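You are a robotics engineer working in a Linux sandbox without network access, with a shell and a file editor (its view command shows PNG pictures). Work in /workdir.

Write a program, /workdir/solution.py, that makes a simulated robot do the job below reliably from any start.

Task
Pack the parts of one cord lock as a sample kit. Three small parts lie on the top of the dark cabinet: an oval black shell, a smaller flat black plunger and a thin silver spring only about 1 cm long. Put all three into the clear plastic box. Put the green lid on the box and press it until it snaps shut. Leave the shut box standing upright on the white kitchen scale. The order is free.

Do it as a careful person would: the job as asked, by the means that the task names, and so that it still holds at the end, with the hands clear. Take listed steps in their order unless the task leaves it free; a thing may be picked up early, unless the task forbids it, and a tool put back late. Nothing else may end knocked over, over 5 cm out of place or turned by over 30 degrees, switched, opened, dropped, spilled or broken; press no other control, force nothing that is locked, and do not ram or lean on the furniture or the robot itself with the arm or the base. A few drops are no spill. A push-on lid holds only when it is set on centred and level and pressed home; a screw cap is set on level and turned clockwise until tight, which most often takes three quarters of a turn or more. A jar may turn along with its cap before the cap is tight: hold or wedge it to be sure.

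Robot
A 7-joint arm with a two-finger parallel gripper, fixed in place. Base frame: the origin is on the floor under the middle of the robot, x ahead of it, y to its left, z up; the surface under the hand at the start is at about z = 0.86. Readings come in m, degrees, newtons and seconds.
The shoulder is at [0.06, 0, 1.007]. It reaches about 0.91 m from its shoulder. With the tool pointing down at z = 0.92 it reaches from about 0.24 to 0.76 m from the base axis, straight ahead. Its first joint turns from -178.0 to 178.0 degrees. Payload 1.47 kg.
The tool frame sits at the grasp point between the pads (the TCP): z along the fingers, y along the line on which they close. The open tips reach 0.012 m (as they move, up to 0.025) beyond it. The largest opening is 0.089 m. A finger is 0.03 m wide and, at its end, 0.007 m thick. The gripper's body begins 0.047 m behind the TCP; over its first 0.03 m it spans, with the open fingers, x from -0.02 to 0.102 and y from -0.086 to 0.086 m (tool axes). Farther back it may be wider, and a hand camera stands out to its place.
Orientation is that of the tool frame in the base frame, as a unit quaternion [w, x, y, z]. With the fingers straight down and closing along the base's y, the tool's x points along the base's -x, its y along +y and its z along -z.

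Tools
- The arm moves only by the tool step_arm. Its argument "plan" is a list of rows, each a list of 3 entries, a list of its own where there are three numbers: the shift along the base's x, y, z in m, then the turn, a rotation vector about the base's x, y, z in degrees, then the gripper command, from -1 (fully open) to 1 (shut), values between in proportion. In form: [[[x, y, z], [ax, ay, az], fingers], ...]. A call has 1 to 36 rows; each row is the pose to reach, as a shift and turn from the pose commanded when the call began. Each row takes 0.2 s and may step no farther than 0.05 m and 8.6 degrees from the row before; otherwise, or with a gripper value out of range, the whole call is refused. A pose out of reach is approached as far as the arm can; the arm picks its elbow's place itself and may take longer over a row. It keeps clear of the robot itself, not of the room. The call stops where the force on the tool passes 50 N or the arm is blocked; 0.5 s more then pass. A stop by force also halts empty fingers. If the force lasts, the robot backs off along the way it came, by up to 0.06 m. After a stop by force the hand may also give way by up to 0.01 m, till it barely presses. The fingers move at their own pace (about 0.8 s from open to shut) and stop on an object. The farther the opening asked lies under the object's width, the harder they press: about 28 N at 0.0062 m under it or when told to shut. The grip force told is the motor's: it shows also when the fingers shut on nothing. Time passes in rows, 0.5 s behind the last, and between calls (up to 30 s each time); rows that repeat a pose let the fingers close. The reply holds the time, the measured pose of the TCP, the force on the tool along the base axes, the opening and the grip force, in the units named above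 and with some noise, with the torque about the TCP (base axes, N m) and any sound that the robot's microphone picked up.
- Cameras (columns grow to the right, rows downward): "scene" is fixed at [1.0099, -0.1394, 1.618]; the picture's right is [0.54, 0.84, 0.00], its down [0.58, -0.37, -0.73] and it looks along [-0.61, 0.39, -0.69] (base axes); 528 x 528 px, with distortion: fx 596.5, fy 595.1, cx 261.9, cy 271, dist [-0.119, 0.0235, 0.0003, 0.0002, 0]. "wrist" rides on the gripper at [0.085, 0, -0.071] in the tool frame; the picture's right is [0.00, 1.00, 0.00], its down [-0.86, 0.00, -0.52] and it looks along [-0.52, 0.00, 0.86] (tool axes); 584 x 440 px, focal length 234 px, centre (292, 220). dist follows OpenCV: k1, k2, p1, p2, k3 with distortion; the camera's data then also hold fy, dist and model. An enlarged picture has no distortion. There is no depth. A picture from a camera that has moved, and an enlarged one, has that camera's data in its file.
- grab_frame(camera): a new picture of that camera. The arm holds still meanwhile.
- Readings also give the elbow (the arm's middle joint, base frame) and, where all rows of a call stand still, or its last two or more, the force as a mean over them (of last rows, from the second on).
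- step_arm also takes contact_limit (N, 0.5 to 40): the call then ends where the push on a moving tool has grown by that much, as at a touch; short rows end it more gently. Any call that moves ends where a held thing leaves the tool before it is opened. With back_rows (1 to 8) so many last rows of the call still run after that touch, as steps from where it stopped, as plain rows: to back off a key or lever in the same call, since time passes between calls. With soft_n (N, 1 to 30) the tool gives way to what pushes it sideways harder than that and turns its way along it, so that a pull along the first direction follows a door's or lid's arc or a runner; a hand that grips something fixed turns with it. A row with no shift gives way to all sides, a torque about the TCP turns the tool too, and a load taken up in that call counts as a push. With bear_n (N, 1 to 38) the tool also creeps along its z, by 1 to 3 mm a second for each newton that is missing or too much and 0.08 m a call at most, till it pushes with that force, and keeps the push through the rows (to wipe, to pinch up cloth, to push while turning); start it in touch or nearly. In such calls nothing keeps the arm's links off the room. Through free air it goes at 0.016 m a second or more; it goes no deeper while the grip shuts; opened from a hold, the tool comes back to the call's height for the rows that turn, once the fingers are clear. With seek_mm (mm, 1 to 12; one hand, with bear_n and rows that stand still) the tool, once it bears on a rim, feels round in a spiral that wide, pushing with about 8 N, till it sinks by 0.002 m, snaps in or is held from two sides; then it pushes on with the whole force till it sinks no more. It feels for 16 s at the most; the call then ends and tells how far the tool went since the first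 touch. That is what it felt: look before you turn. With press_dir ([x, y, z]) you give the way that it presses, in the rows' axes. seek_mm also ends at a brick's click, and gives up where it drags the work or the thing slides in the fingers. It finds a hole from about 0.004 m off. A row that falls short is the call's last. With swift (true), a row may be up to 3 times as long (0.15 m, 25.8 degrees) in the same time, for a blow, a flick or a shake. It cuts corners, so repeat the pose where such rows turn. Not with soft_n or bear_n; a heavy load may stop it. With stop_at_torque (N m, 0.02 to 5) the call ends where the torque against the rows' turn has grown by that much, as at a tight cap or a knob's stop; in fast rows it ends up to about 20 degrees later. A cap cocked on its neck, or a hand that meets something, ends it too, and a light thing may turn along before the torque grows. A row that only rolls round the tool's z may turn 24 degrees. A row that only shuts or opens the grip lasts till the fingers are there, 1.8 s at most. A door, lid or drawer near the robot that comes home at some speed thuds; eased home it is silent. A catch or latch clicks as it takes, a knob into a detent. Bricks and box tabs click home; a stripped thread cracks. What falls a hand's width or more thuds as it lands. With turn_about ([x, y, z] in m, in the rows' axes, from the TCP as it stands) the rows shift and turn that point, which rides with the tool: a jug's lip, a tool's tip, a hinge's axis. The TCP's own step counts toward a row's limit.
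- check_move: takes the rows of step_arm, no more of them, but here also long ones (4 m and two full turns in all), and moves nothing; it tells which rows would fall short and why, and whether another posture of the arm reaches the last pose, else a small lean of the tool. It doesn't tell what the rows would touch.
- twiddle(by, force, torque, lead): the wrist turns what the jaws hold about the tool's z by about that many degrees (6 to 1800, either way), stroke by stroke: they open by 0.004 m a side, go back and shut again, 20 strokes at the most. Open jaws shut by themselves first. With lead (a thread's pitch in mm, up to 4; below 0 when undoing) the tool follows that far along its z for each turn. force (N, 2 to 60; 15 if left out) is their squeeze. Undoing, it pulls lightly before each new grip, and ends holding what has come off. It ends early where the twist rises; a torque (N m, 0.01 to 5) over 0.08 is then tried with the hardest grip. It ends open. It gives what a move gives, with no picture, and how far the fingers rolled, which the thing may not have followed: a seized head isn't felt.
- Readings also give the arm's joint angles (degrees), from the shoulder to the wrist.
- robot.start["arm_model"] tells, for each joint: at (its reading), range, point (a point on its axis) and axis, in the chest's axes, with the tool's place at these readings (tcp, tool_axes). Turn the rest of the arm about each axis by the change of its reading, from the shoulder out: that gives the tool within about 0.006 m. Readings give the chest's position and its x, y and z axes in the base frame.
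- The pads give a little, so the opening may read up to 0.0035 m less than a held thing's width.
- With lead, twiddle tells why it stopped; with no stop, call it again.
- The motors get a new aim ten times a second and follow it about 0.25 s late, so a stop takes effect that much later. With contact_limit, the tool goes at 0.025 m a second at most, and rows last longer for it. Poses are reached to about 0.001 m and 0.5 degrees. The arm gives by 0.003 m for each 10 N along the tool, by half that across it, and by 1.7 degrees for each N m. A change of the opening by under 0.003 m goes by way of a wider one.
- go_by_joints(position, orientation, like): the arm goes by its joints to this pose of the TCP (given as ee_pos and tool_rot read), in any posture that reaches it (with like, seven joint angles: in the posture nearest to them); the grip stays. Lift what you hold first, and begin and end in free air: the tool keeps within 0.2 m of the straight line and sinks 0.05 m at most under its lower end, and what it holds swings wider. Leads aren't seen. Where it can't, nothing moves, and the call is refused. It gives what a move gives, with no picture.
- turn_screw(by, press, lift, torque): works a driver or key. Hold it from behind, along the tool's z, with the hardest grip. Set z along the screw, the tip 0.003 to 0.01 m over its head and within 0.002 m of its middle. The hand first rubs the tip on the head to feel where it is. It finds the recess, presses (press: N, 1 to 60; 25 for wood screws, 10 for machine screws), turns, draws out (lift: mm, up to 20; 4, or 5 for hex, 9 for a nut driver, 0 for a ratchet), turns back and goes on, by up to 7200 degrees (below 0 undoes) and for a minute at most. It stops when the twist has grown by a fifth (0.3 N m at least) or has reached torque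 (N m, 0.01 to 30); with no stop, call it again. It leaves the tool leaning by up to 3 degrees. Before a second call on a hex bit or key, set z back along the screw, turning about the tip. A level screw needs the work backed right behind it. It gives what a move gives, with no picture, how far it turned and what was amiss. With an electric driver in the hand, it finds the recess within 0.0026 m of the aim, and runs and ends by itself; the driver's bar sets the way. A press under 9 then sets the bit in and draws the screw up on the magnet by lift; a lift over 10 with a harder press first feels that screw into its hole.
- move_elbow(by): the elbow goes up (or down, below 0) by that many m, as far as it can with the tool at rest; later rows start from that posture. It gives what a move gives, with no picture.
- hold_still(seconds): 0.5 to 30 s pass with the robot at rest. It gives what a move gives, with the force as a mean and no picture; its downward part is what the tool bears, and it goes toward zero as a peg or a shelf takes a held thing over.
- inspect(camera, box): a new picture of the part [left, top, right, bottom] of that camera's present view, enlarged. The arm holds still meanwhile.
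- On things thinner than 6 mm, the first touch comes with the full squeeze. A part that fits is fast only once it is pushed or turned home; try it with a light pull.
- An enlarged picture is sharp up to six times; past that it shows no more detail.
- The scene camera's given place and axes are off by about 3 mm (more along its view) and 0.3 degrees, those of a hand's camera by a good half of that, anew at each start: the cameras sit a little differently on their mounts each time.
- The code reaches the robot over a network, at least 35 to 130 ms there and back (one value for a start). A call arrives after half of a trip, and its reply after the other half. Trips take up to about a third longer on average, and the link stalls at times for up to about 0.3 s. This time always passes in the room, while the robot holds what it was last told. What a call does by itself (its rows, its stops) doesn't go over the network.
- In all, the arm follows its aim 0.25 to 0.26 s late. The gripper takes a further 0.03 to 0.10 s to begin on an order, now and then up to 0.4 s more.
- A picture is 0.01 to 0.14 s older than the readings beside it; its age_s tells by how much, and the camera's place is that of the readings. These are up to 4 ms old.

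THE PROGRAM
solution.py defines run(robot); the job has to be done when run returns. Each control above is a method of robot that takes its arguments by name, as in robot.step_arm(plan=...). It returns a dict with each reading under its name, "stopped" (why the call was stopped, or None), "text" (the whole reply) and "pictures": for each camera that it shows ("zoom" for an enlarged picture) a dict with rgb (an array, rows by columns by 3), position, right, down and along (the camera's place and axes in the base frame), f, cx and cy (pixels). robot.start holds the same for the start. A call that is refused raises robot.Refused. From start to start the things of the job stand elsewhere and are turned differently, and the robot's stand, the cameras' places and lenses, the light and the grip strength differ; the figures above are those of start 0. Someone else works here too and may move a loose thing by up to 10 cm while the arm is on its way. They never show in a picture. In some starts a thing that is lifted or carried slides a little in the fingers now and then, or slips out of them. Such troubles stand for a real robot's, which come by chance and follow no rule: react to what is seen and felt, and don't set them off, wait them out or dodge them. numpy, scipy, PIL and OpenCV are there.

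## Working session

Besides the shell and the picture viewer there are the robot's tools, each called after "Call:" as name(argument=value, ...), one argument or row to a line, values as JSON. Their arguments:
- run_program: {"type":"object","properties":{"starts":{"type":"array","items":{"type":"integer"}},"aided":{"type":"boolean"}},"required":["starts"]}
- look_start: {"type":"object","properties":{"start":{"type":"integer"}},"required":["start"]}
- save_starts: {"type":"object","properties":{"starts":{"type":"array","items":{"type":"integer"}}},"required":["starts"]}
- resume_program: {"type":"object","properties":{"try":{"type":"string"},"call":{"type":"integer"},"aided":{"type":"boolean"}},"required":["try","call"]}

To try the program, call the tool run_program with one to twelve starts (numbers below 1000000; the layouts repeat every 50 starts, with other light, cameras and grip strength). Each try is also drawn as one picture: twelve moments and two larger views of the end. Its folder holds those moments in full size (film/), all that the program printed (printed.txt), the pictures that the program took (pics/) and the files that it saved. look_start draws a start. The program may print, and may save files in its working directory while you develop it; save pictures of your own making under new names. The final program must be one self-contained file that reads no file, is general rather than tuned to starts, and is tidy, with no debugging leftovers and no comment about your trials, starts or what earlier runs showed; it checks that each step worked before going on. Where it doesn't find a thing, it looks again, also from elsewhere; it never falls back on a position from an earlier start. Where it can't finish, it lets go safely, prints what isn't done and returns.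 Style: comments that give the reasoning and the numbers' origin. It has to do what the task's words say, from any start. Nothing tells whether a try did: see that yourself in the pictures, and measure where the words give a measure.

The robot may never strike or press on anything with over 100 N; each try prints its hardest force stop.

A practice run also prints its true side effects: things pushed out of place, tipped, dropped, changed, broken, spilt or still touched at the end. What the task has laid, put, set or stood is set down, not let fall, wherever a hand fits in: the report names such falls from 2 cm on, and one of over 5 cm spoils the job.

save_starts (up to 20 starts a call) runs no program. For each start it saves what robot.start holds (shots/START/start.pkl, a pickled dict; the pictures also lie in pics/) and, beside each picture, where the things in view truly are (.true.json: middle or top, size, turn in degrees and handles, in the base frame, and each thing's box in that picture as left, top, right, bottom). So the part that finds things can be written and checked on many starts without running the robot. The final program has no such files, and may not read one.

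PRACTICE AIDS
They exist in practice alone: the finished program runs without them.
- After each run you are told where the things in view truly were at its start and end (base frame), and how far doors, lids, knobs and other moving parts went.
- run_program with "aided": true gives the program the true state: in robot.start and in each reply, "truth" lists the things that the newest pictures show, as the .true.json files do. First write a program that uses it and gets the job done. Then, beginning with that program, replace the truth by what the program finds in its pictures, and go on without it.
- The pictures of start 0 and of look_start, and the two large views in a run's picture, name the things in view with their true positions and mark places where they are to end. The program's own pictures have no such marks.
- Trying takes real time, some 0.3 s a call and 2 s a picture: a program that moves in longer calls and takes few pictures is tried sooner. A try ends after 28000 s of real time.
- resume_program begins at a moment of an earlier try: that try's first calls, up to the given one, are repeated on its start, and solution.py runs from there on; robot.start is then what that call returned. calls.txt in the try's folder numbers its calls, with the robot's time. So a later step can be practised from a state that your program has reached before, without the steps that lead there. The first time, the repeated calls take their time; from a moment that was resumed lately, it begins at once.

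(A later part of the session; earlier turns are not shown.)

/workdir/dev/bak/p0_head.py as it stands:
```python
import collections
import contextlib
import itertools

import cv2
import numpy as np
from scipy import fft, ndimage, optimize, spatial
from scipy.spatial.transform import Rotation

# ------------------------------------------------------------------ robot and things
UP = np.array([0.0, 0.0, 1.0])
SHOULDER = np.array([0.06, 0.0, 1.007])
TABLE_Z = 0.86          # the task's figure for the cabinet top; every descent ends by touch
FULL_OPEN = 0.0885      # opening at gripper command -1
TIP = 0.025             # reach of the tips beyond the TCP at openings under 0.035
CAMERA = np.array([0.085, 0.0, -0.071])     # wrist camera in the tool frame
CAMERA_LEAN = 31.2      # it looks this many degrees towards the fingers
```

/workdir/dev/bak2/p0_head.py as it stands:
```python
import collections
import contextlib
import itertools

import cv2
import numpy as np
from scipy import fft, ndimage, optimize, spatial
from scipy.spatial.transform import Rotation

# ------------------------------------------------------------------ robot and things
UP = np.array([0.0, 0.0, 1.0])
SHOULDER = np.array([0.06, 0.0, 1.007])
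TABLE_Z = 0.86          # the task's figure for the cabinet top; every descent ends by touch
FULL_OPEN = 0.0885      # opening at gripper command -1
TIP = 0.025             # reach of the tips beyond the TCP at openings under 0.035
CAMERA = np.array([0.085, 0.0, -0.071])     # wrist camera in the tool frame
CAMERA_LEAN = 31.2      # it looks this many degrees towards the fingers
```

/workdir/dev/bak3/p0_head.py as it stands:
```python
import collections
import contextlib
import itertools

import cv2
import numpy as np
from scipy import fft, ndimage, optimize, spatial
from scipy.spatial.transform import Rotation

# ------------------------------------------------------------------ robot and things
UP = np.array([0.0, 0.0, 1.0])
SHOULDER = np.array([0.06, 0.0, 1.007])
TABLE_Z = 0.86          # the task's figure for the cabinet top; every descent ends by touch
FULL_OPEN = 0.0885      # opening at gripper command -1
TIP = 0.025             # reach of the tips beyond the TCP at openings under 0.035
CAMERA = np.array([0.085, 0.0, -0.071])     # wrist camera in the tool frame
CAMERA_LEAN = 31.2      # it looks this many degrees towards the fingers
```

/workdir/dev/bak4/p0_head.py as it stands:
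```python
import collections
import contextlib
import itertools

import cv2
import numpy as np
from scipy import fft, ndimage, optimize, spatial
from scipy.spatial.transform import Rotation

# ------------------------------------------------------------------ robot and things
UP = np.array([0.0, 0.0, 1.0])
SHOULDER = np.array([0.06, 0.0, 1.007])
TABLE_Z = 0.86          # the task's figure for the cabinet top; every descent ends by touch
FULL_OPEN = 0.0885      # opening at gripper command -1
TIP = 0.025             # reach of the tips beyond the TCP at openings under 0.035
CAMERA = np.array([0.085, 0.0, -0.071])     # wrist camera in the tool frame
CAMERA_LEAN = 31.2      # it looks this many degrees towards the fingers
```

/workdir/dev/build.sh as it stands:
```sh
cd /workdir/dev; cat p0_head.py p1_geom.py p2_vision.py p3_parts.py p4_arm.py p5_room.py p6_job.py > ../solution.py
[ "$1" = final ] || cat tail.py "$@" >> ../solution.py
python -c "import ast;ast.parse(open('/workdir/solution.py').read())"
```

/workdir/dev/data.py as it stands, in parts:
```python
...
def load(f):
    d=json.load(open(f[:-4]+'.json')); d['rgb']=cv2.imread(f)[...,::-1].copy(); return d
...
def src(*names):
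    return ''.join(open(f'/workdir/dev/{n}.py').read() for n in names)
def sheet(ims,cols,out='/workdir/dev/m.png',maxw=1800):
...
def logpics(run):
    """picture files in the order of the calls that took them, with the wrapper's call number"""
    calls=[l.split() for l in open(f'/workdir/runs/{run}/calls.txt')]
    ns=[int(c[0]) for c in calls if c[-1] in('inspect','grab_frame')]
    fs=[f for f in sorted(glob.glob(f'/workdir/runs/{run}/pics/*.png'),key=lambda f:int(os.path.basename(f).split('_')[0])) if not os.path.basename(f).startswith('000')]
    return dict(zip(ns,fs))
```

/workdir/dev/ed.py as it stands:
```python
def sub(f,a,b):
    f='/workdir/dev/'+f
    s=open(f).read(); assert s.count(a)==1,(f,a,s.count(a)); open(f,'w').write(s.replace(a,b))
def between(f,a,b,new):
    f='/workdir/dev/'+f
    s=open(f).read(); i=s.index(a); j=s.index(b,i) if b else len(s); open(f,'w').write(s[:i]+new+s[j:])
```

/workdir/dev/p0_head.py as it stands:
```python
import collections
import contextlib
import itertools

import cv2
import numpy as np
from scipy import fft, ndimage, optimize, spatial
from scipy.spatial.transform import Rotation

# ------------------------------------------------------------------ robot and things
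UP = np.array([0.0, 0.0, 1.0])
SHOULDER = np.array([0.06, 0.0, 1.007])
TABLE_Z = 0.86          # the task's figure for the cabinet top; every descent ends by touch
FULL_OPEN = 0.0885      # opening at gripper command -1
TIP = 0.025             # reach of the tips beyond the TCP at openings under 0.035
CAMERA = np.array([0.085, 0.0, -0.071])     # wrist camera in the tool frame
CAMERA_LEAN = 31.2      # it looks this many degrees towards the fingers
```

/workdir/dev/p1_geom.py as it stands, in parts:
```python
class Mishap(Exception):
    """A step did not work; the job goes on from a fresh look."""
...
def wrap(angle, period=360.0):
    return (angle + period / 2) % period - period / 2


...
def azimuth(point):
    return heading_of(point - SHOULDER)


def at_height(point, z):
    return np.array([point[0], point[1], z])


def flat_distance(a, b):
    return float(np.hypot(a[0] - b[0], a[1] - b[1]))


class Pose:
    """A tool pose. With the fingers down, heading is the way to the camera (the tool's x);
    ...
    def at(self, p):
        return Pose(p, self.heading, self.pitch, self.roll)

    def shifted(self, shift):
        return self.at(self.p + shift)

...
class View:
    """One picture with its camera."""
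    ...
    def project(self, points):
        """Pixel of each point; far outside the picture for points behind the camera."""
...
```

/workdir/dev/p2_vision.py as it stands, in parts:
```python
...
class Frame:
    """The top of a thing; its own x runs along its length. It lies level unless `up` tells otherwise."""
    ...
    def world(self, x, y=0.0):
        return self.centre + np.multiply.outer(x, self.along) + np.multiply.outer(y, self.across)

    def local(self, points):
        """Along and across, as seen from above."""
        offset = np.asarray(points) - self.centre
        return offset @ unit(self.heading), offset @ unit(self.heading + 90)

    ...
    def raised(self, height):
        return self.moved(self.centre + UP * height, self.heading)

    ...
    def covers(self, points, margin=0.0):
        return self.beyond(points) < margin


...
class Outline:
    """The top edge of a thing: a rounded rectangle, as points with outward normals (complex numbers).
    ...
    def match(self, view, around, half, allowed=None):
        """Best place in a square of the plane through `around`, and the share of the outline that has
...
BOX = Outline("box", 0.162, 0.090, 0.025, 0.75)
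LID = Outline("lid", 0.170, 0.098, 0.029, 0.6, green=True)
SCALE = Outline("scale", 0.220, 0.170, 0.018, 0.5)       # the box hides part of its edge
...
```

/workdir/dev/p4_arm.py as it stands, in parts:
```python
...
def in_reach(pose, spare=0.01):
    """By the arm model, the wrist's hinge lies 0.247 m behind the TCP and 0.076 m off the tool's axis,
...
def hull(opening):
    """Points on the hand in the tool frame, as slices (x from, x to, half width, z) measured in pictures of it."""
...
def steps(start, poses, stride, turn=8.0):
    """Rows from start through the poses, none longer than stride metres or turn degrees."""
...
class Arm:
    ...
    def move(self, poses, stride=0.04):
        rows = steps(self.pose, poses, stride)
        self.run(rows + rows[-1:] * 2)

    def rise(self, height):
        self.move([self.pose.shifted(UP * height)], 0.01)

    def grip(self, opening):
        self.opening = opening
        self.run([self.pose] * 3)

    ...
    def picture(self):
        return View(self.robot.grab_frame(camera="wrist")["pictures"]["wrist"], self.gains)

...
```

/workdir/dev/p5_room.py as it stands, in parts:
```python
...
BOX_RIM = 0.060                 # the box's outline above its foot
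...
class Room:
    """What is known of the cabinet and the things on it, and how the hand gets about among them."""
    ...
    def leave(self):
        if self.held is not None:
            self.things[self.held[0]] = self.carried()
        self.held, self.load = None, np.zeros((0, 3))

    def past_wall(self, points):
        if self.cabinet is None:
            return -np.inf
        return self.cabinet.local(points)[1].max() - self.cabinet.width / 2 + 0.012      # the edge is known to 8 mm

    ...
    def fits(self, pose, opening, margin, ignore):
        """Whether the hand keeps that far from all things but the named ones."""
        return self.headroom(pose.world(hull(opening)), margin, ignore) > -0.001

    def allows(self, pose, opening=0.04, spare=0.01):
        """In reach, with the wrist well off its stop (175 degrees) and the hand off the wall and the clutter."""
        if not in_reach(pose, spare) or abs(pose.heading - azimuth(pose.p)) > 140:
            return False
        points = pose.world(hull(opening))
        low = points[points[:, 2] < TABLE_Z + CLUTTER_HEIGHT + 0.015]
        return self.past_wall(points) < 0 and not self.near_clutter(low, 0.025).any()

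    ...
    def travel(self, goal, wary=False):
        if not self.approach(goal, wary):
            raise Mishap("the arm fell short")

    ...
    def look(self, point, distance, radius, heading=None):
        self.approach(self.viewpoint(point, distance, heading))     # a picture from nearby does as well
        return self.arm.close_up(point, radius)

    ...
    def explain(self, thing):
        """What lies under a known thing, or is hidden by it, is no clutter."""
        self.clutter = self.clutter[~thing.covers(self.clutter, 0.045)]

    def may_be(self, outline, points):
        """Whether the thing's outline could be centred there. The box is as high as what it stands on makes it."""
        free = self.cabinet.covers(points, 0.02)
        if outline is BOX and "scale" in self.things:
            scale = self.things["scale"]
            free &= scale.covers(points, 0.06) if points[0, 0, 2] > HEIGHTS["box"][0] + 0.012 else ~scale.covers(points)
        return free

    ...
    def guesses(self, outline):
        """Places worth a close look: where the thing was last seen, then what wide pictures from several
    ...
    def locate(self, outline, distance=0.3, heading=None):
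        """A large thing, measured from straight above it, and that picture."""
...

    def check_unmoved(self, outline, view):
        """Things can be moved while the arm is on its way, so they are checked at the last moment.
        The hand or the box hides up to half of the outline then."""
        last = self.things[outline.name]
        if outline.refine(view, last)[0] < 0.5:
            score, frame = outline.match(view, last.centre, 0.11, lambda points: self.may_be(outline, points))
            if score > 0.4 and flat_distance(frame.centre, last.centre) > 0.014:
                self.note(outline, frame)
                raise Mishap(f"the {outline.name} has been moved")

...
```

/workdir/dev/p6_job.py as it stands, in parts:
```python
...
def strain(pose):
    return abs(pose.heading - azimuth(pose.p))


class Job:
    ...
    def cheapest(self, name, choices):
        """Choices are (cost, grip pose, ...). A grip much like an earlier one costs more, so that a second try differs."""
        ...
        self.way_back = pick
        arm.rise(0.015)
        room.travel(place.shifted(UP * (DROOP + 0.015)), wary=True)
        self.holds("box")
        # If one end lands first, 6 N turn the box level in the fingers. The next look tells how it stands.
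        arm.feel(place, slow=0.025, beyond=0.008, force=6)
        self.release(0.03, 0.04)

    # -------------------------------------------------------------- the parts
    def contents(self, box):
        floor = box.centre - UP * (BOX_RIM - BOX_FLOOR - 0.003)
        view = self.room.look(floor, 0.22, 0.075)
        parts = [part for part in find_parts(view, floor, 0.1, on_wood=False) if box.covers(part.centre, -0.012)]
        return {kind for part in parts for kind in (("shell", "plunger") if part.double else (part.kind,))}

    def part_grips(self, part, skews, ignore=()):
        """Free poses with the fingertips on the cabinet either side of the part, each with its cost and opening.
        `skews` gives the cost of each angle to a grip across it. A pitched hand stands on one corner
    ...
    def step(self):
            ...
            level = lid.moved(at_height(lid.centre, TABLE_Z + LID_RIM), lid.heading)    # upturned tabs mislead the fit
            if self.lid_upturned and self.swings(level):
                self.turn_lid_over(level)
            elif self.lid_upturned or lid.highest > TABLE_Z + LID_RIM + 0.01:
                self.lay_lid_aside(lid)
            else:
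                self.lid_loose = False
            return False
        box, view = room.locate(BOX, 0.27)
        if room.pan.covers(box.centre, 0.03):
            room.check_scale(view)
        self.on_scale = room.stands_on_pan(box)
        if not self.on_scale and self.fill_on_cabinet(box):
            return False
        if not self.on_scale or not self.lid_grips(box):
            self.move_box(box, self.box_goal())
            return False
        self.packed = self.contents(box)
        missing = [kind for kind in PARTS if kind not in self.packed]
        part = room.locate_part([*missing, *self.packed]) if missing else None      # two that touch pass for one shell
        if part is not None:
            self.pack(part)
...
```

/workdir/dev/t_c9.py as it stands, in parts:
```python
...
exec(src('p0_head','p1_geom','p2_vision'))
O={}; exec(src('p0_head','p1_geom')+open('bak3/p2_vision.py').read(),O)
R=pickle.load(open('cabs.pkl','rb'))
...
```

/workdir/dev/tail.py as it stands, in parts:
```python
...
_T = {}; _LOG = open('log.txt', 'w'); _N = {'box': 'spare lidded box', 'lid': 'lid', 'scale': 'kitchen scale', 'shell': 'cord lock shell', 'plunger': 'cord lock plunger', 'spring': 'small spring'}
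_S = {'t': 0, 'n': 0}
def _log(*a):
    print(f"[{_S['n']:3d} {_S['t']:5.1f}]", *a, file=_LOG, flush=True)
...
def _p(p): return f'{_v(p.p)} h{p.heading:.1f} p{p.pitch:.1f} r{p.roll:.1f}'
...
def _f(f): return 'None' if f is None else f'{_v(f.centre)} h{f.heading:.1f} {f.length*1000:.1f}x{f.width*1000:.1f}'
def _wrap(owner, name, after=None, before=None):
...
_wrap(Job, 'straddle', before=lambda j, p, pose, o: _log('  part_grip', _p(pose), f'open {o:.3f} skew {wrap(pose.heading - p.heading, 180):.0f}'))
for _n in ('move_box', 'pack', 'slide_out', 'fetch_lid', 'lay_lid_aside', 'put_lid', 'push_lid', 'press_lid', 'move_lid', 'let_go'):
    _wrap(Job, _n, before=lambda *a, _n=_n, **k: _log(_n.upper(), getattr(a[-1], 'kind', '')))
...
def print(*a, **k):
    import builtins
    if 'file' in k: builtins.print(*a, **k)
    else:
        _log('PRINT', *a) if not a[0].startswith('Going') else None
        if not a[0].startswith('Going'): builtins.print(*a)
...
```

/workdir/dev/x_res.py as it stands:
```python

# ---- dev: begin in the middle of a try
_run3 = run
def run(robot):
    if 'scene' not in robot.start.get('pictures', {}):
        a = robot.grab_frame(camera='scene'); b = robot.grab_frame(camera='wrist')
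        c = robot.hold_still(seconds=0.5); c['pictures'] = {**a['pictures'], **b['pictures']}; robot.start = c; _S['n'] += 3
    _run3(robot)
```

View /workdir/dev/m.png

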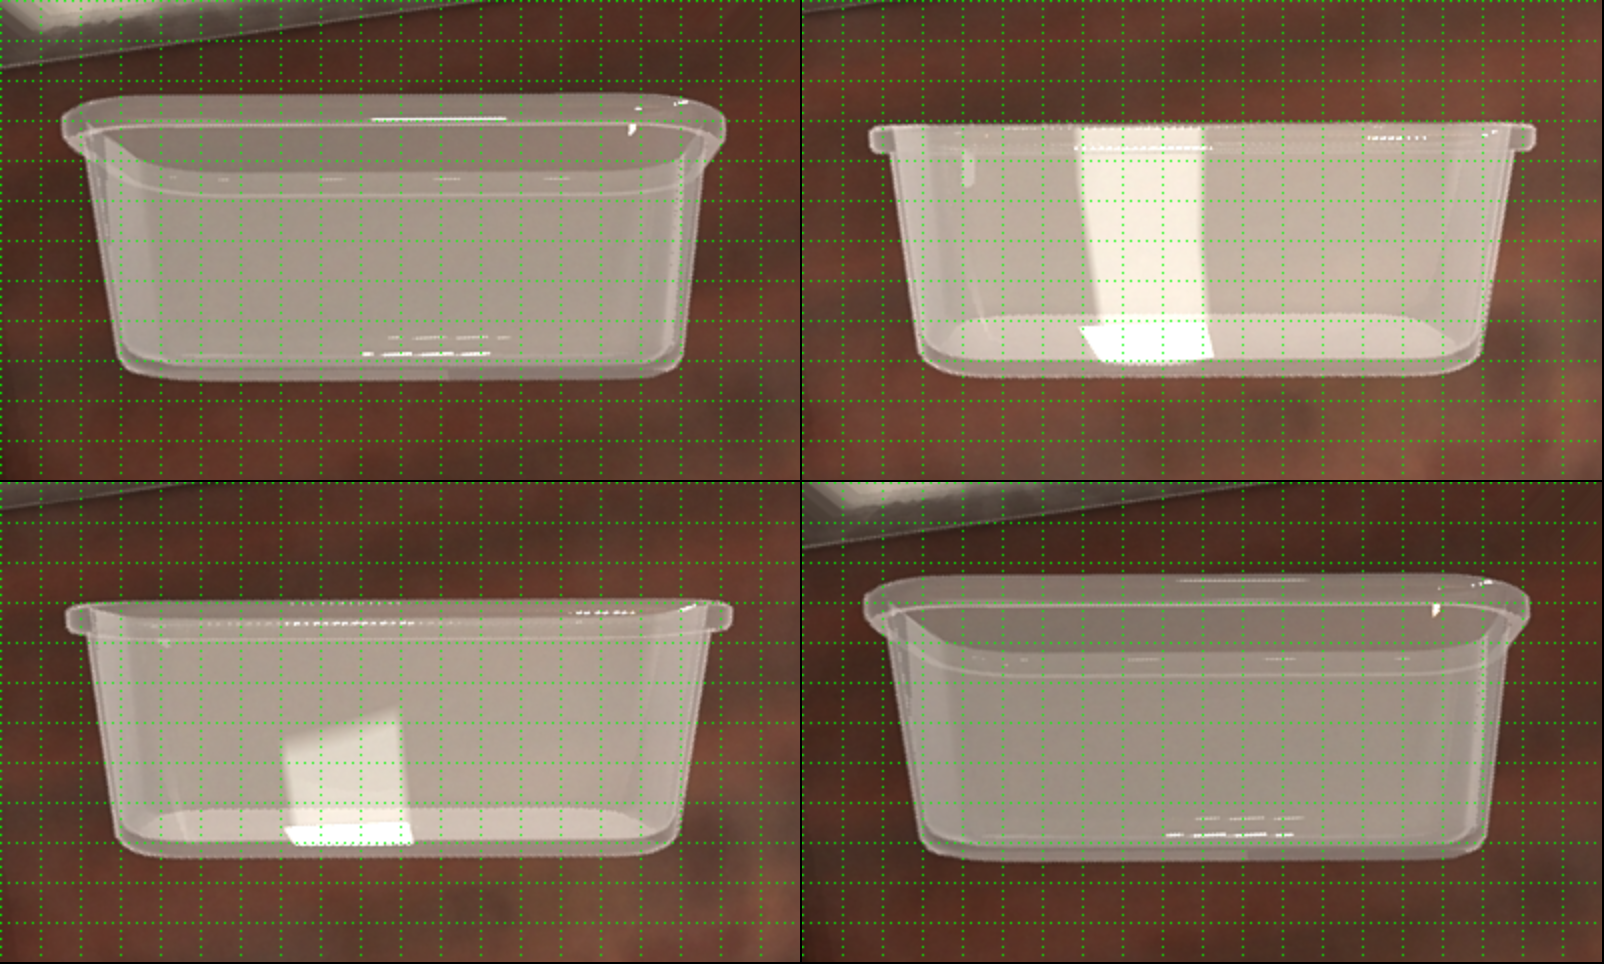

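```bash
cd /workdir/dev; python - <<'E'
from ed import *
sub('p2_vision.py','''LID = Outline("lid"''','''FALLEN_BOX = Outline("box", 0.160, 0.064, 0.006, 0.7, taper=0.009)      # on a long side; `across` points at its rim
LID = Outline("lid"''')
E
cat > t_fall2.py <<'E'
import sys,re; sys.path.insert(0,'/workdir/dev')
from data import *
exec(src('p0_head','p1_geom','p2_vision'))
L=logpics('082_start238'); T=Frame([0.572,0.606,0.92],-8); S=Frame([0.351,0.54,0.878],90,.22,.17); C=Frame([0.67,0.43,0.86],0,.92,.52)
ok=lambda p: C.covers(p,0.02)&~S.covers(p)
for n,f in L.items():
    if not 10<n<100: continue
    v=View(load(f)); wide='wrist' in f
    if wide and n<30: continue
    u,w=v.project(T.centre)
    if not(30<u<550 and 30<w<410): continue
    s,fr=FALLEN_BOX.match(v,at_height(C.centre if wide else T.centre,0.92),0.46 if wide else 0.12,ok)
    print(n,'wide' if wide else 'close',round(s,2),(np.array(T.local(fr.centre))*1000).round(),wrap(fr.heading-T.heading),(v.position-T.centre).round(2))
sc=[]
for d in sorted(glob.glob('/workdir/runs/07[89]_start*')):
    run=os.path.basename(d); L=logpics(run); done=set()
    for l in open(d+'/log.txt'):
        m=re.search(r'refine box (0\.9\d|1\.00) \(([-\d.]+),([-\d.]+),([\d.]+)\)',l)
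        n=int(l[1:4]) if l[0]=='[' else 0
        if m and n in L and n not in done and 'zoom' in L[n] and len(done)<3:
            done.add(n); sc.append(FALLEN_BOX.match(View(load(L[n])),np.array([float(m.group(2)),float(m.group(3)),0.92]),0.12)[0])
print('upright',len(sc),np.sort(sc)[-6:].round(2),np.median(sc).round(2))
E
python t_fall2.py
```

```text
11 close 0.61 [-19. -63.] -157.0 [-0.02 -0.07  0.27]
34 close 0.8 [0. 0.] -1.0 [ 0.01 -0.1   0.31]
36 close 0.78 [-2. -3.] -1.0 [-0.02 -0.01  0.27]
42 wide 0.52 [ 2. 27.] -10.0 [-0.09 -0.31  0.44]
44 close 0.78 [-2. -0.] -1.0 [-0.02 -0.03  0.27]
46 wide 0.62 [-4. -2.] -1.0 [-0.18 -0.21  0.44]
50 wide 0.54 [2. 4.] 2.0 [-0.04 -0.38  0.44]
58 wide 0.53 [ 2. 27.] -10.0 [-0.09 -0.31  0.44]
66 close 0.79 [0. 0.] -1.0 [ 0.01 -0.1   0.3 ]
68 close 0.79 [-2. -3.] -1.0 [-0.04 -0.01  0.27]
70 close 0.79 [-2. -0.] -1.0 [-0.02 -0.03  0.27]
76 wide 0.54 [2. 7.] 5.0 [-0.08 -0.3   0.44]
78 close 0.78 [-2. -0.] -1.0 [-0.02 -0.03  0.27]
80 wide 0.63 [-4. -2.] -1.0 [-0.18 -0.21  0.44]
84 wide 0.57 [-0.  4.] -1.0 [-0.04 -0.38  0.44]
92 wide 0.53 [2. 7.] 5.0 [-0.09 -0.3   0.44]
upright 69 [0.68 0.68 0.68 0.68 0.69 0.69] 0.63
```

```bash
cd /workdir/dev; cat > t_fall3.py <<'E'
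import sys,re; sys.path.insert(0,'/workdir/dev')
from data import *
exec(src('p0_head','p1_geom','p2_vision'))
L=logpics('082_start238'); T=Frame([0.572,0.606,0.92],-8)
vs=[View(load(L[n])) for n in (34,36,44,68)]; bf=best_fit
for l,w,c,t in [(0.160,0.064,0.006,0.009),(0.160,0.064,0.01,0.009),(0.164,0.064,0.004,0.012),(0.164,0.064,0.008,0.012),(0.162,0.064,0.012,0.011),(0.166,0.064,0.006,0.014),(0.166,0.064,0.01,0.014)]:
    O=Outline('box',l,w,c,0.7,taper=t); r=[]
    for lo in (-30,150):
        best_fit=lambda p,la,h,a: bf(p,la,range(lo,lo+60,3),a)
        r.append([round(O.match(v,T.centre,0.05)[0],2) for v in vs])
    print(l,w,c,t,r)
E
python t_fall3.py
```

```text
0.16 0.064 0.006 0.009 [[0.8, 0.78, 0.78, 0.79], [0.53, 0.53, 0.53, 0.53]]
0.16 0.064 0.01 0.009 [[0.82, 0.79, 0.79, 0.8], [0.53, 0.61, 0.57, 0.6]]
0.164 0.064 0.004 0.012 [[0.78, 0.76, 0.78, 0.78], [0.55, 0.48, 0.48, 0.47]]
0.164 0.064 0.008 0.012 [[0.83, 0.8, 0.8, 0.81], [0.56, 0.5, 0.48, 0.52]]
0.162 0.064 0.012 0.011 [[0.81, 0.78, 0.78, 0.79], [0.5, 0.62, 0.55, 0.62]]
0.166 0.064 0.006 0.014 [[0.82, 0.8, 0.8, 0.79], [0.57, 0.47, 0.49, 0.46]]
0.166 0.064 0.01 0.014 [[0.82, 0.78, 0.79, 0.79], [0.57, 0.53, 0.49, 0.53]]
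```

```bash
cd /workdir/dev; python - <<'E'
from ed import *
sub('p2_vision.py','Outline("box", 0.160, 0.064, 0.006, 0.7, taper=0.009)','Outline("box", 0.164, 0.064, 0.008, 0.65, taper=0.012)')
sub('p5_room.py','''    def check_unmoved(self, outline, view):''','''    def locate_fallen_box(self):
        """The box lying on a long side: that shape fits it better than the upright one. Its top is 0.09 m high then."""
        for place in self.guesses(FALLEN_BOX):
            for _ in range(3):
                view, last = self.look(place, 0.3, 0.13), at_height(place, TABLE_Z + BOX_RIM)
                (score, frame), (upright, _) = (outline.match(view, last, 0.12, lambda points: self.may_be(outline, points))
                                                for outline in (FALLEN_BOX, BOX))
                place = frame.centre
                if score < 0.45 or flat_distance(place, last) < 0.02:
                    break
            if score > max(FALLEN_BOX.share, upright):
                self.things["box"] = frame.raised(BOX.width - BOX_RIM)
                self.explain(frame)
                return self.things["box"]
        raise Mishap("the box was not found")

    def check_unmoved(self, outline, view):''')
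sub('p5_room.py','''        if outline is BOX and "scale" in self.things:
            scale = self.things["scale"]''','''        if outline.name == "box" and "scale" in self.things:
            scale = self.things["scale"]''')
sub('p6_job.py','''    # -------------------------------------------------------------- the parts
''','''    def stand_box_up(self, box):
        """Tip a fallen box back onto its foot by pushing its upper rim with shut fingers, 17 mm under the edge.
        That edge lies 23 mm from the middle, and the box is past its balance when it has gone 45 mm."""
        arm, room, choices = self.arm, self.room, []
        shift = -0.092 * box.across + UP * 0.008        # the edge rises on its way
        for turn, pitch, roll in itertools.product(range(-135, 136, 15), range(-24, 49, 6), range(-36, 37, 6)):
            start = Pose(box.world(0.0, 0.052) - UP * 0.017, azimuth(box.centre) + turn, pitch, roll)
            start = start.shifted(-TIP * start.R[:, 2])
            if all(room.allows(pose, 0.0) and room.fits(pose, 0.0, 0.001, ignore)
                   for pose, ignore in ((start, []), (start.shifted(UP * 0.035), []), (start.shifted(shift), ["box"]))):
                choices.append((np.hypot(pitch, roll) + 0.05 * strain(start), start))
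        start, = self.cheapest("box", choices)
        arm.opening = 0.0
        room.travel(start.shifted(UP * 0.035))
        self.tried.append(start)
        if arm.run(steps(arm.pose, [start, *[start.shifted(shift)] * 3], 0.005), contact_limit=4):
            raise Mishap("the box could not be tipped back")
        room.things["box"] = Frame(box.world(0.0, -0.06), box.heading, BOX.length, BOX.width).raised(BOX_RIM - BOX.width)
        arm.rise(0.03)

    # -------------------------------------------------------------- the parts
''')
sub('p6_job.py','''        box, view = room.locate(BOX, 0.27)
''','''        try:
            box, view = room.locate(BOX, 0.27)
        except Mishap:      # a box that slips may roll onto its side
            self.stand_box_up(room.locate_fallen_box())
            return False
''')
sub('tail.py',"for _n in ('move_box',","for _n in ('stand_box_up', 'move_box',")
E
cat > x_stand.py <<'E'

# ---- dev: film the righting, then end
def _bx(a):
    u, v = View(a.robot.start['pictures']['scene']).project(a.pose.p); u, v = np.clip([u, v], 70, 458)
    return [int(u - 70), int(v - 70), int(u + 70), int(v + 70)]
def _snap(r, a, *k, **kw):
    if _S.get('film'):
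        a.robot.inspect(camera='scene', box=_bx(a)); t = _T.get(_N['box']); _log('  BOXTRUTH', t['centre'], t['yaw'], t['tilt'], _p(a.measured))
_wrap(Arm, 'run', _snap)
_wrap(Job, 'stand_box_up', lambda *a: _S.update(film=None), lambda j, b: (_S.update(film=True), _log('FALLEN', _f(b), _T.get(_N['box']))))
_wrap(Job, 'let_go', before=lambda *a: _S.update(film=None))
E
cat > x_stop.py <<'E'

# ---- dev: end once the box is found upright
def _stop(*a, **k): raise Mishap('stop')
Job.fill_on_cabinet = _stop
_step = Job.step
def _step2(j):
    try: return _step(j)
    except Mishap as m:
        if str(m) == 'stop': return True
        raise
Job.step = _step2
E
bash build.sh x_res.py x_stand.py x_stop.py
```

```text
(no output)
```

Call:
resume_program(
  try="082_start238",
  call=32,
  aided=true,
)

```text
start 238: the program ran to its end; ended at 430 s after 229 calls; force stops 0; side effects: box tipped; picture: runs/084_start238/film.png
truly, at the start (base frame, m): cord lock shell middle [0.416, 0.341, 0.863], turned -28.0 degrees; spare lidded box middle [0.547, 0.536, 0.89], turned -173.0 degrees; cord lock plunger middle [0.32, 0.291, 0.862], turned -160.0 degrees; kitchen scale pan top [0.351, 0.558, 0.878], turned 0.0 degrees; kitchen scale tare button middle [0.406, 0.454, 0.879], slid to -0.0 (shut 0.0, open 0.002); kitchen scale middle [0.351, 0.54, 0.869], turned 0.0 degrees
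truly, at the end (base frame, m): cord lock shell middle [0.416, 0.341, 0.863], turned -28.0 degrees; spare lidded box middle [0.572, 0.606, 0.901], turned 172.0 degrees; cord lock plunger middle [0.32, 0.291, 0.862], turned -160.0 degrees; kitchen scale pan top [0.351, 0.558, 0.878], turned 0.0 degrees; kitchen scale tare button middle [0.406, 0.454, 0.879], slid to -0.0 (shut 0.0, open 0.002); kitchen scale middle [0.351, 0.54, 0.869], turned 0.0 degrees; lid middle [0.661, 0.25, 0.878], turned 90.0 degrees
truly, parts that move: kitchen scale tare button slides from 0 (shut) to 2 (open) mm: -0 at the start, -0 to -0 on the way, -0 at the end; left cabinet drawer slides from 0 (shut) to 320 (open) mm: 0 at the start, 0 to 0 on the way, 0 at the end; middle cabinet drawer slides from 0 (shut) to 320 (open) mm: 0 at the start, 0 to 0 on the way, 0 at the end
Not done: the spring was not seen in the box; the shell was not seen in the box; the plunger was not seen in the box; the lid is not shut; the box is not on the scale.
```

```bash
cd /workdir; grep -v "refine box" runs/084_start238/log.txt | head -48 | cut -c1-200
```

```text
[  5  69.3] cabinet (0.6700,0.4300,0.8600) h-0.8 920.0x520.0
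[  5  69.3]   match scale 0.98 (0.3525,0.5425,0.8780) h90.0 220.0x170.0
[  5  69.3]   match lid 0.93 (0.6625,0.2525,0.8840) h87.0 170.0x98.0
[  5  69.3]   match lid 0.79 (0.6300,0.2625,0.9265) h87.0 170.0x98.0
[  5  69.3]   match lid 0.64 (0.6200,0.2725,0.9445) h90.0 170.0x98.0
[  5  69.3]   match box 0.65 (0.5650,0.6025,0.9200) h0.0 162.0x90.0
[  5  69.3]   match box 0.48 (0.3525,0.4500,0.9380) h0.0 162.0x90.0
[  9  76.8] cabinet (0.6700,0.4300,0.8600) h-0.8 920.0x520.0
[  9  76.8] clutter 0.92 677 [(25, 0), (25, 5), (25, 10), (30, 0), (30, 5), (30, 10), (35, -10), (35, -5), (35, 0), (35, 5), (35, 10), (40, -10), (40, -5), (40, 0), (45, -10), (45, -5)]
[ 11  80.5]   match scale 0.99 (0.3500,0.5400,0.8780) h90.0 220.0x170.0
[ 11  80.5]   refine scale 0.78 (0.3483,0.5380,0.8851) h90.0 220.0x170.0  err along -2.0 across 2.7 yaw -0.0 tilt 0 z [0.86, 0.878]
[ 13  83.3]   match box 0.46 (0.5725,0.6175,0.9200) h168.0 162.0x90.0
[ 13  83.3]   match box 0.26 (0.4875,0.5975,0.9380) h174.0 162.0x90.0
[ 15  86.4]   match box 0.35 (0.5081,0.5329,0.9200) h177.0 162.0x90.0
[ 15  86.4]   match box 0.49 (0.3731,0.5604,0.9380) h90.0 162.0x90.0
[ 17  89.8]   match box 0.60 (0.5725,0.6000,0.9200) h0.0 162.0x90.0
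[ 17  89.8]   match box 0.42 (0.3750,0.5650,0.9380) h0.0 162.0x90.0
[ 19  93.6]   match box 0.46 (0.5675,0.6175,0.9200) h168.0 162.0x90.0
[ 19  93.6]   match box 0.25 (0.4900,0.5975,0.9380) h174.0 162.0x90.0
[ 21  97.0]   match box 0.47 (0.2750,0.2775,0.9200) h90.0 162.0x90.0
[ 21  97.0]   match box 0.46 (0.3525,0.5850,0.9380) h0.0 162.0x90.0
[ 23 100.5]   match box 0.44 (0.2675,0.2750,0.9200) h93.0 162.0x90.0
[ 23 100.5]   match box 0.34 (0.3050,0.3925,0.9380) h0.0 162.0x90.0
[ 25 104.3]   match box 0.48 (0.3475,0.1550,0.9200) h0.0 162.0x90.0
[ 25 104.3]   match box 0.49 (0.3775,0.4400,0.9380) h0.0 162.0x90.0
[ 27 107.8]   match box 0.34 (0.4825,0.3900,0.9200) h90.0 162.0x90.0
[ 27 107.8]   match box 0.43 (0.3550,0.4750,0.9380) h0.0 162.0x90.0
[ 29 110.0]   match box 0.30 (0.4685,0.4425,0.9200) h90.0 162.0x90.0
[ 29 110.0]   match box 0.42 (0.3360,0.5175,0.9380) h90.0 162.0x90.0
[ 31 112.1]   match box 0.30 (0.2535,0.5000,0.9200) h117.0 162.0x90.0
[ 31 112.1]   match box 0.44 (0.3310,0.5250,0.9380) h90.0 162.0x90.0
[ 33 115.4]   match box 0.52 (0.2000,0.3225,0.9200) h90.0 162.0x90.0
[ 33 115.4]   match box 0.42 (0.3725,0.5675,0.9380) h0.0 162.0x90.0
[ 35 119.4]   match box 0.43 (0.2850,0.3025,0.9200) h6.0 162.0x90.0
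[ 35 119.4]   match box 0.34 (0.2825,0.4050,0.9380) h0.0 162.0x90.0
[ 37 121.7]   match box 0.38 (0.3050,0.3000,0.9200) h6.0 162.0x90.0
[ 37 121.7]   match box 0.37 (0.3075,0.4000,0.9380) h3.0 162.0x90.0
[ 37 121.7] MISHAP the box was not found
[ 39 125.6]   match box 0.81 (0.5700,0.6075,0.9200) h351.0 164.0x64.0
[ 39 125.6]   match box 0.48 (0.5725,0.6175,0.9200) h168.0 162.0x90.0
[ 39 125.6] FALLEN (0.5700,0.6075,0.9500) h351.0 164.0x64.0 {'name': 'spare lidded box', 'centre': [0.572, 0.606, 0.901], 'size': [0.162, 0.09, 0.061], 'yaw': 172.0, 'tilt': 81, 'foot_top_z': [0.851, 
[ 39 125.6] STAND_BOX_UP 
[ 39 125.6] MISHAP the box is out of reach
[ 39 125.6] LET_GO 
[ 40 127.6]   grip 0.0885 -> 0.0883
[ 43 130.5]   match box 0.46 (0.5725,0.6175,0.9200) h168.0 162.0x90.0
[ 43 130.5]   match box 0.30 (0.4850,0.5975,0.9380) h171.0 162.0x90.0
[ 45 133.5]   match box 0.35 (0.5081,0.5329,0.9200) h177.0 162.0x90.0
```

```bash
cd /workdir/dev; cat > t_st.py <<'E'
import sys,re; sys.path.insert(0,'/workdir/dev')
from data import *
exec(src('p0_head','p1_geom','p2_vision','p3_parts','p4_arm','p5_room','p6_job'))
room=Room(None); room.cabinet=Frame([0.67,0.43,0.86],-0.8,.92,.52); box=Frame([0.57,0.6075,0.95],351,.164,.064)
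room.things={'box':box,'scale':Frame([0.35,0.54,0.878],90,.22,.17)}
shift=-0.092*box.across+UP*0.008; R=[]
for turn,pitch,roll in itertools.product(range(-135,136,15),range(-24,49,6),range(-36,37,6)):
    s=Pose(box.world(0.0,0.052)-UP*0.017,azimuth(box.centre)+turn,pitch,roll); s=s.shifted(-TIP*s.R[:,2])
    R.append((turn,pitch,roll,in_reach(s.shifted(UP*.035),0.01),room.past_wall(s.world(hull(0))),room.fits(s,0,0.001,[]),room.fits(s.shifted(shift),0,0.001,['box'])))
R=np.array(R,float); print(len(R),'reach',R[:,3].sum(),'wall',(R[:,4]<0).sum(),'fits',R[:,5].sum(),R[:,6].sum())
m=(R[:,3]>0); print('min wall in reach',R[m,4].min()); m&=R[:,4]<0.006; print(m.sum(), (m&(R[:,5]>0)).sum())
o=R[m]; print(o[np.argsort(np.hypot(o[:,1],o[:,2]))][:14].round(3))
E
python t_st.py
```

```text
3211 reach 294.0 wall 355 fits 1383.0 3211.0
min wall in reach -0.013761576053031448
164 0
[[-1.20e+02 -1.80e+01 -3.00e+01  1.00e+00 -6.00e-03  0.00e+00  1.00e+00]
 [-6.00e+01  1.80e+01 -3.00e+01  1.00e+00 -3.00e-03  0.00e+00  1.00e+00]
 [-3.00e+01  3.00e+01 -1.80e+01  1.00e+00  0.00e+00  0.00e+00  1.00e+00]
 [ 1.20e+02 -1.80e+01  3.00e+01  1.00e+00 -2.00e-03  0.00e+00  1.00e+00]
 [-7.50e+01  0.00e+00 -3.60e+01  1.00e+00 -8.00e-03  0.00e+00  1.00e+00]
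 [-9.00e+01  0.00e+00 -3.60e+01  1.00e+00  0.00e+00  0.00e+00  1.00e+00]
 [ 1.05e+02  0.00e+00  3.60e+01  1.00e+00 -8.00e-03  0.00e+00  1.00e+00]
 [-9.00e+01 -6.00e+00 -3.60e+01  1.00e+00 -6.00e-03  0.00e+00  1.00e+00]
 [-7.50e+01  6.00e+00 -3.60e+01  1.00e+00 -7.00e-03  0.00e+00  1.00e+00]
 [ 1.05e+02 -6.00e+00  3.60e+01  1.00e+00 -4.00e-03  0.00e+00  1.00e+00]
 [-1.05e+02 -6.00e+00 -3.60e+01  1.00e+00  4.00e-03  0.00e+00  1.00e+00]
 [-9.00e+01 -1.20e+01 -3.60e+01  1.00e+00 -7.00e-03  0.00e+00  1.00e+00]
 [-1.05e+02 -1.20e+01 -3.60e+01  1.00e+00 -6.00e-03  0.00e+00  1.00e+00]
 [-6.00e+01  1.20e+01 -3.60e+01  1.00e+00 -1.10e-02  0.00e+00  1.00e+00]]
```

```bash
cd /workdir/dev; python - <<'E'
from ed import *
sub('p6_job.py','''            if all(room.allows(pose, 0.0) and room.fits(pose, 0.0, 0.001, ignore)
                   for pose, ignore in ((start, []), (start.shifted(UP * 0.035), []), (start.shifted(shift), ["box"]))):
''','''            if all(room.allows(start.shifted(way), 0.0) for way in (UP * 0.035, 0.0, shift)):
''')
sub('p6_job.py','''        That edge lies 23 mm from the middle, and the box is past its balance when it has gone 45 mm."""''',
'''        That edge lies 23 mm from the middle, and the box is past its balance when it has gone 45 mm.
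        The hand leans no more than the wall and its reach ask; within these angles it stays above the box."""''')
E
cat > x_stop.py <<'E'

# ---- dev: end once the box is found upright, or after two failures
def _stop(*a, **k): raise Mishap('stop')
Job.fill_on_cabinet = _stop
_step = Job.step
def _step2(j):
    try: return _step(j)
    except Mishap as m:
        _S['bad'] = _S.get('bad', 0) + 1
        if str(m) == 'stop' or _S['bad'] >= 2: return True
        raise
Job.step = _step2
E
bash build.sh x_res.py x_stand.py x_stop.py
```

```text
(no output)
```

Call:
resume_program(
  try="082_start238",
  call=32,
  aided=true,
)

```text
start 238: the program ran to its end; ended at 146 s after 49 calls; force stops 0; side effects: none; picture: runs/085_start238/film.png
truly, at the start (base frame, m): cord lock shell middle [0.416, 0.341, 0.863], turned -28.0 degrees; spare lidded box middle [0.547, 0.536, 0.89], turned -173.0 degrees; cord lock plunger middle [0.32, 0.291, 0.862], turned -160.0 degrees; kitchen scale pan top [0.351, 0.558, 0.878], turned 0.0 degrees; kitchen scale tare button middle [0.406, 0.454, 0.879], slid to -0.0 (shut 0.0, open 0.002); kitchen scale middle [0.351, 0.54, 0.869], turned 0.0 degrees
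truly, at the end (base frame, m): spare lidded box middle [0.57, 0.519, 0.89], turned -180.0 degrees; cord lock plunger middle [0.32, 0.291, 0.862], turned -160.0 degrees; kitchen scale pan top [0.351, 0.558, 0.878], turned 0.0 degrees; kitchen scale tare button middle [0.406, 0.454, 0.879], slid to -0.0 (shut 0.0, open 0.002); kitchen scale middle [0.351, 0.54, 0.869], turned 0.0 degrees; lid middle [0.661, 0.25, 0.878], turned 90.0 degrees; left cabinet drawer middle [0.376, 0.333, 0.735], slid to 0.0 (shut 0.0, open 0.32); middle cabinet drawer middle [0.67, 0.333, 0.735], slid to 0.0 (shut 0.0, open 0.32)
truly, parts that move: kitchen scale tare button slides from 0 (shut) to 2 (open) mm: -0 at the start, -0 to -0 on the way, -0 at the end; middle cabinet drawer slides from 0 (shut) to 320 (open) mm: 0 at the start, 0 to 0 on the way, 0 at the end; left cabinet drawer slides from 0 (shut) to 320 (open) mm: 0 at the start, 0 to 0 on the way, 0 at the end
Not done: the spring was not seen in the box; the shell was not seen in the box; the plunger was not seen in the box; the lid is not shut; the box is not on the scale.
```

```bash
cd /workdir; sed -n '/FALLEN/,$p' runs/085_start238/log.txt | cut -c1-170; cd dev; python - <<'E'
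from data import *
fs=sorted(glob.glob('/workdir/runs/085_start238/pics/*_zoom.png'))
ims=[cv2.imread(f)[...,::-1] for f in fs]; ims=[i for i in ims if i.shape[0]==i.shape[1]]
sheet([np.clip(i*1.4,0,255) for i in ims],4,maxw=1400)
E
```

```text
[ 41 127.6] FALLEN (0.5700,0.6075,0.9500) h351.0 164.0x64.0 {'name': 'spare lidded box', 'centre': [0.572, 0.606, 0.901], 'size': [0.162, 0.09, 0.061], 'yaw': 172.0, 'til
[ 41 127.6] STAND_BOX_UP 
[ 43 133.4]   BOXTRUTH [0.572, 0.606, 0.901] 172.0 81 (0.5702,0.6471,0.9895) h-10.4 p17.9 r-30.0
[ 44 139.9]   TRUTH moved spare lidded box [0.572, 0.606, 0.901] -> [0.57, 0.519, 0.89] -180.0 0
[ 45 139.9]   BOXTRUTH [0.57, 0.519, 0.89] -180.0 0 (0.5545,0.5575,0.9617) h-10.4 p17.9 r-30.0
[ 47 141.7]   BOXTRUTH [0.57, 0.519, 0.89] -180.0 0 (0.5550,0.5569,0.9916) h-10.4 p17.9 r-30.0
[ 49 145.7]   match box 0.95 (0.5706,0.5207,0.9200) h0.0 162.0x90.0
[ 49 145.7]   refine box 1.00 (0.5703,0.5204,0.9188) h0.0 162.0x90.0  err along 0.3 across 1.4 yaw 0.0 tilt 0 z [0.86, 0.921]
[ 49 145.7]   match box 0.30 (0.4281,0.5607,0.9380) h90.0 162.0x90.0
[ 49 145.7] MISHAP stop
[ 49 145.7] PRINT Not done: the spring was not seen in the box; the shell was not seen in the box; the plunger was not seen in the box; the lid is not shut; the box is no
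[ 49 145.7] END XXX real 84
```

View /workdir/dev/m.png

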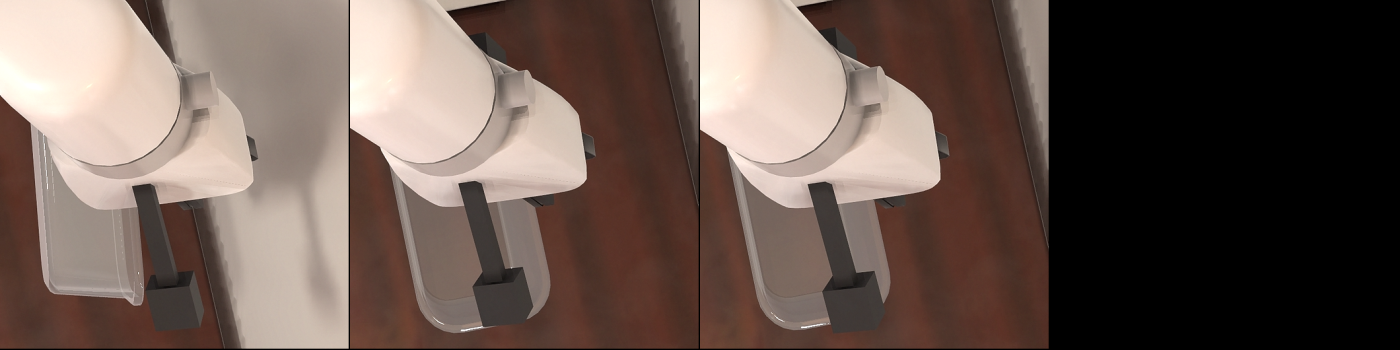

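```bash
cd /workdir/dev; cat > x_tip.py <<'E'

# ---- dev: lay the box on its side once, empty or filled
_TP = dict(done=False)
_travel = Room.travel
def _travel2(room, goal, wary=False):
    arm = room.arm
    if room.held and room.held[0] == 'box' and not _TP['done']:
        filled = int(abs(arm.robot.start['ee_pos'][0]) * 1e4) % 2 == 0
        to_scale = room.things['scale'].covers(goal.p, 0.02)
        if to_scale or not filled:
            _TP['done'] = True
            if not to_scale: _travel(room, goal, wary)
            p = arm.pose; up = p.at(at_height(p.p, TABLE_Z + 0.112))
            try:
                arm.move([up, Pose(up.p, p.heading, p.pitch, -np.sign(p.roll) * 58)], 0.01); arm.grip(0.04)
                arm.move([arm.pose.shifted(-0.05 * arm.pose.R[:, 2] + UP * 0.03)], 0.01)
            except Mishap as m: _log('inject:', m)
            arm.move([Pose(arm.pose.p + UP * 0.02, p.heading, p.pitch, 0)])
            arm.picture(); t = _T.get(_N['box']); _log('LANDED box', 'filled' if to_scale else 'empty', t['centre'], t['yaw'], 'tilt', t['tilt'])
            room.leave(); raise Mishap('injected tip')
    return _travel(room, goal, wary)
Room.travel = _travel2
def _after(r, j, b):
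    j.arm.picture(); t = _T.get(_N['box']); _log('LANDED stood', t['centre'], t['yaw'], 'tilt', t['tilt'], _p(j.arm.measured))
_wrap(Job, 'stand_box_up', _after, lambda j, b: _log('FALLEN', _f(b), _T.get(_N['box'])['centre']))
E
bash build.sh x_tip.py
```

```text
(no output)
```

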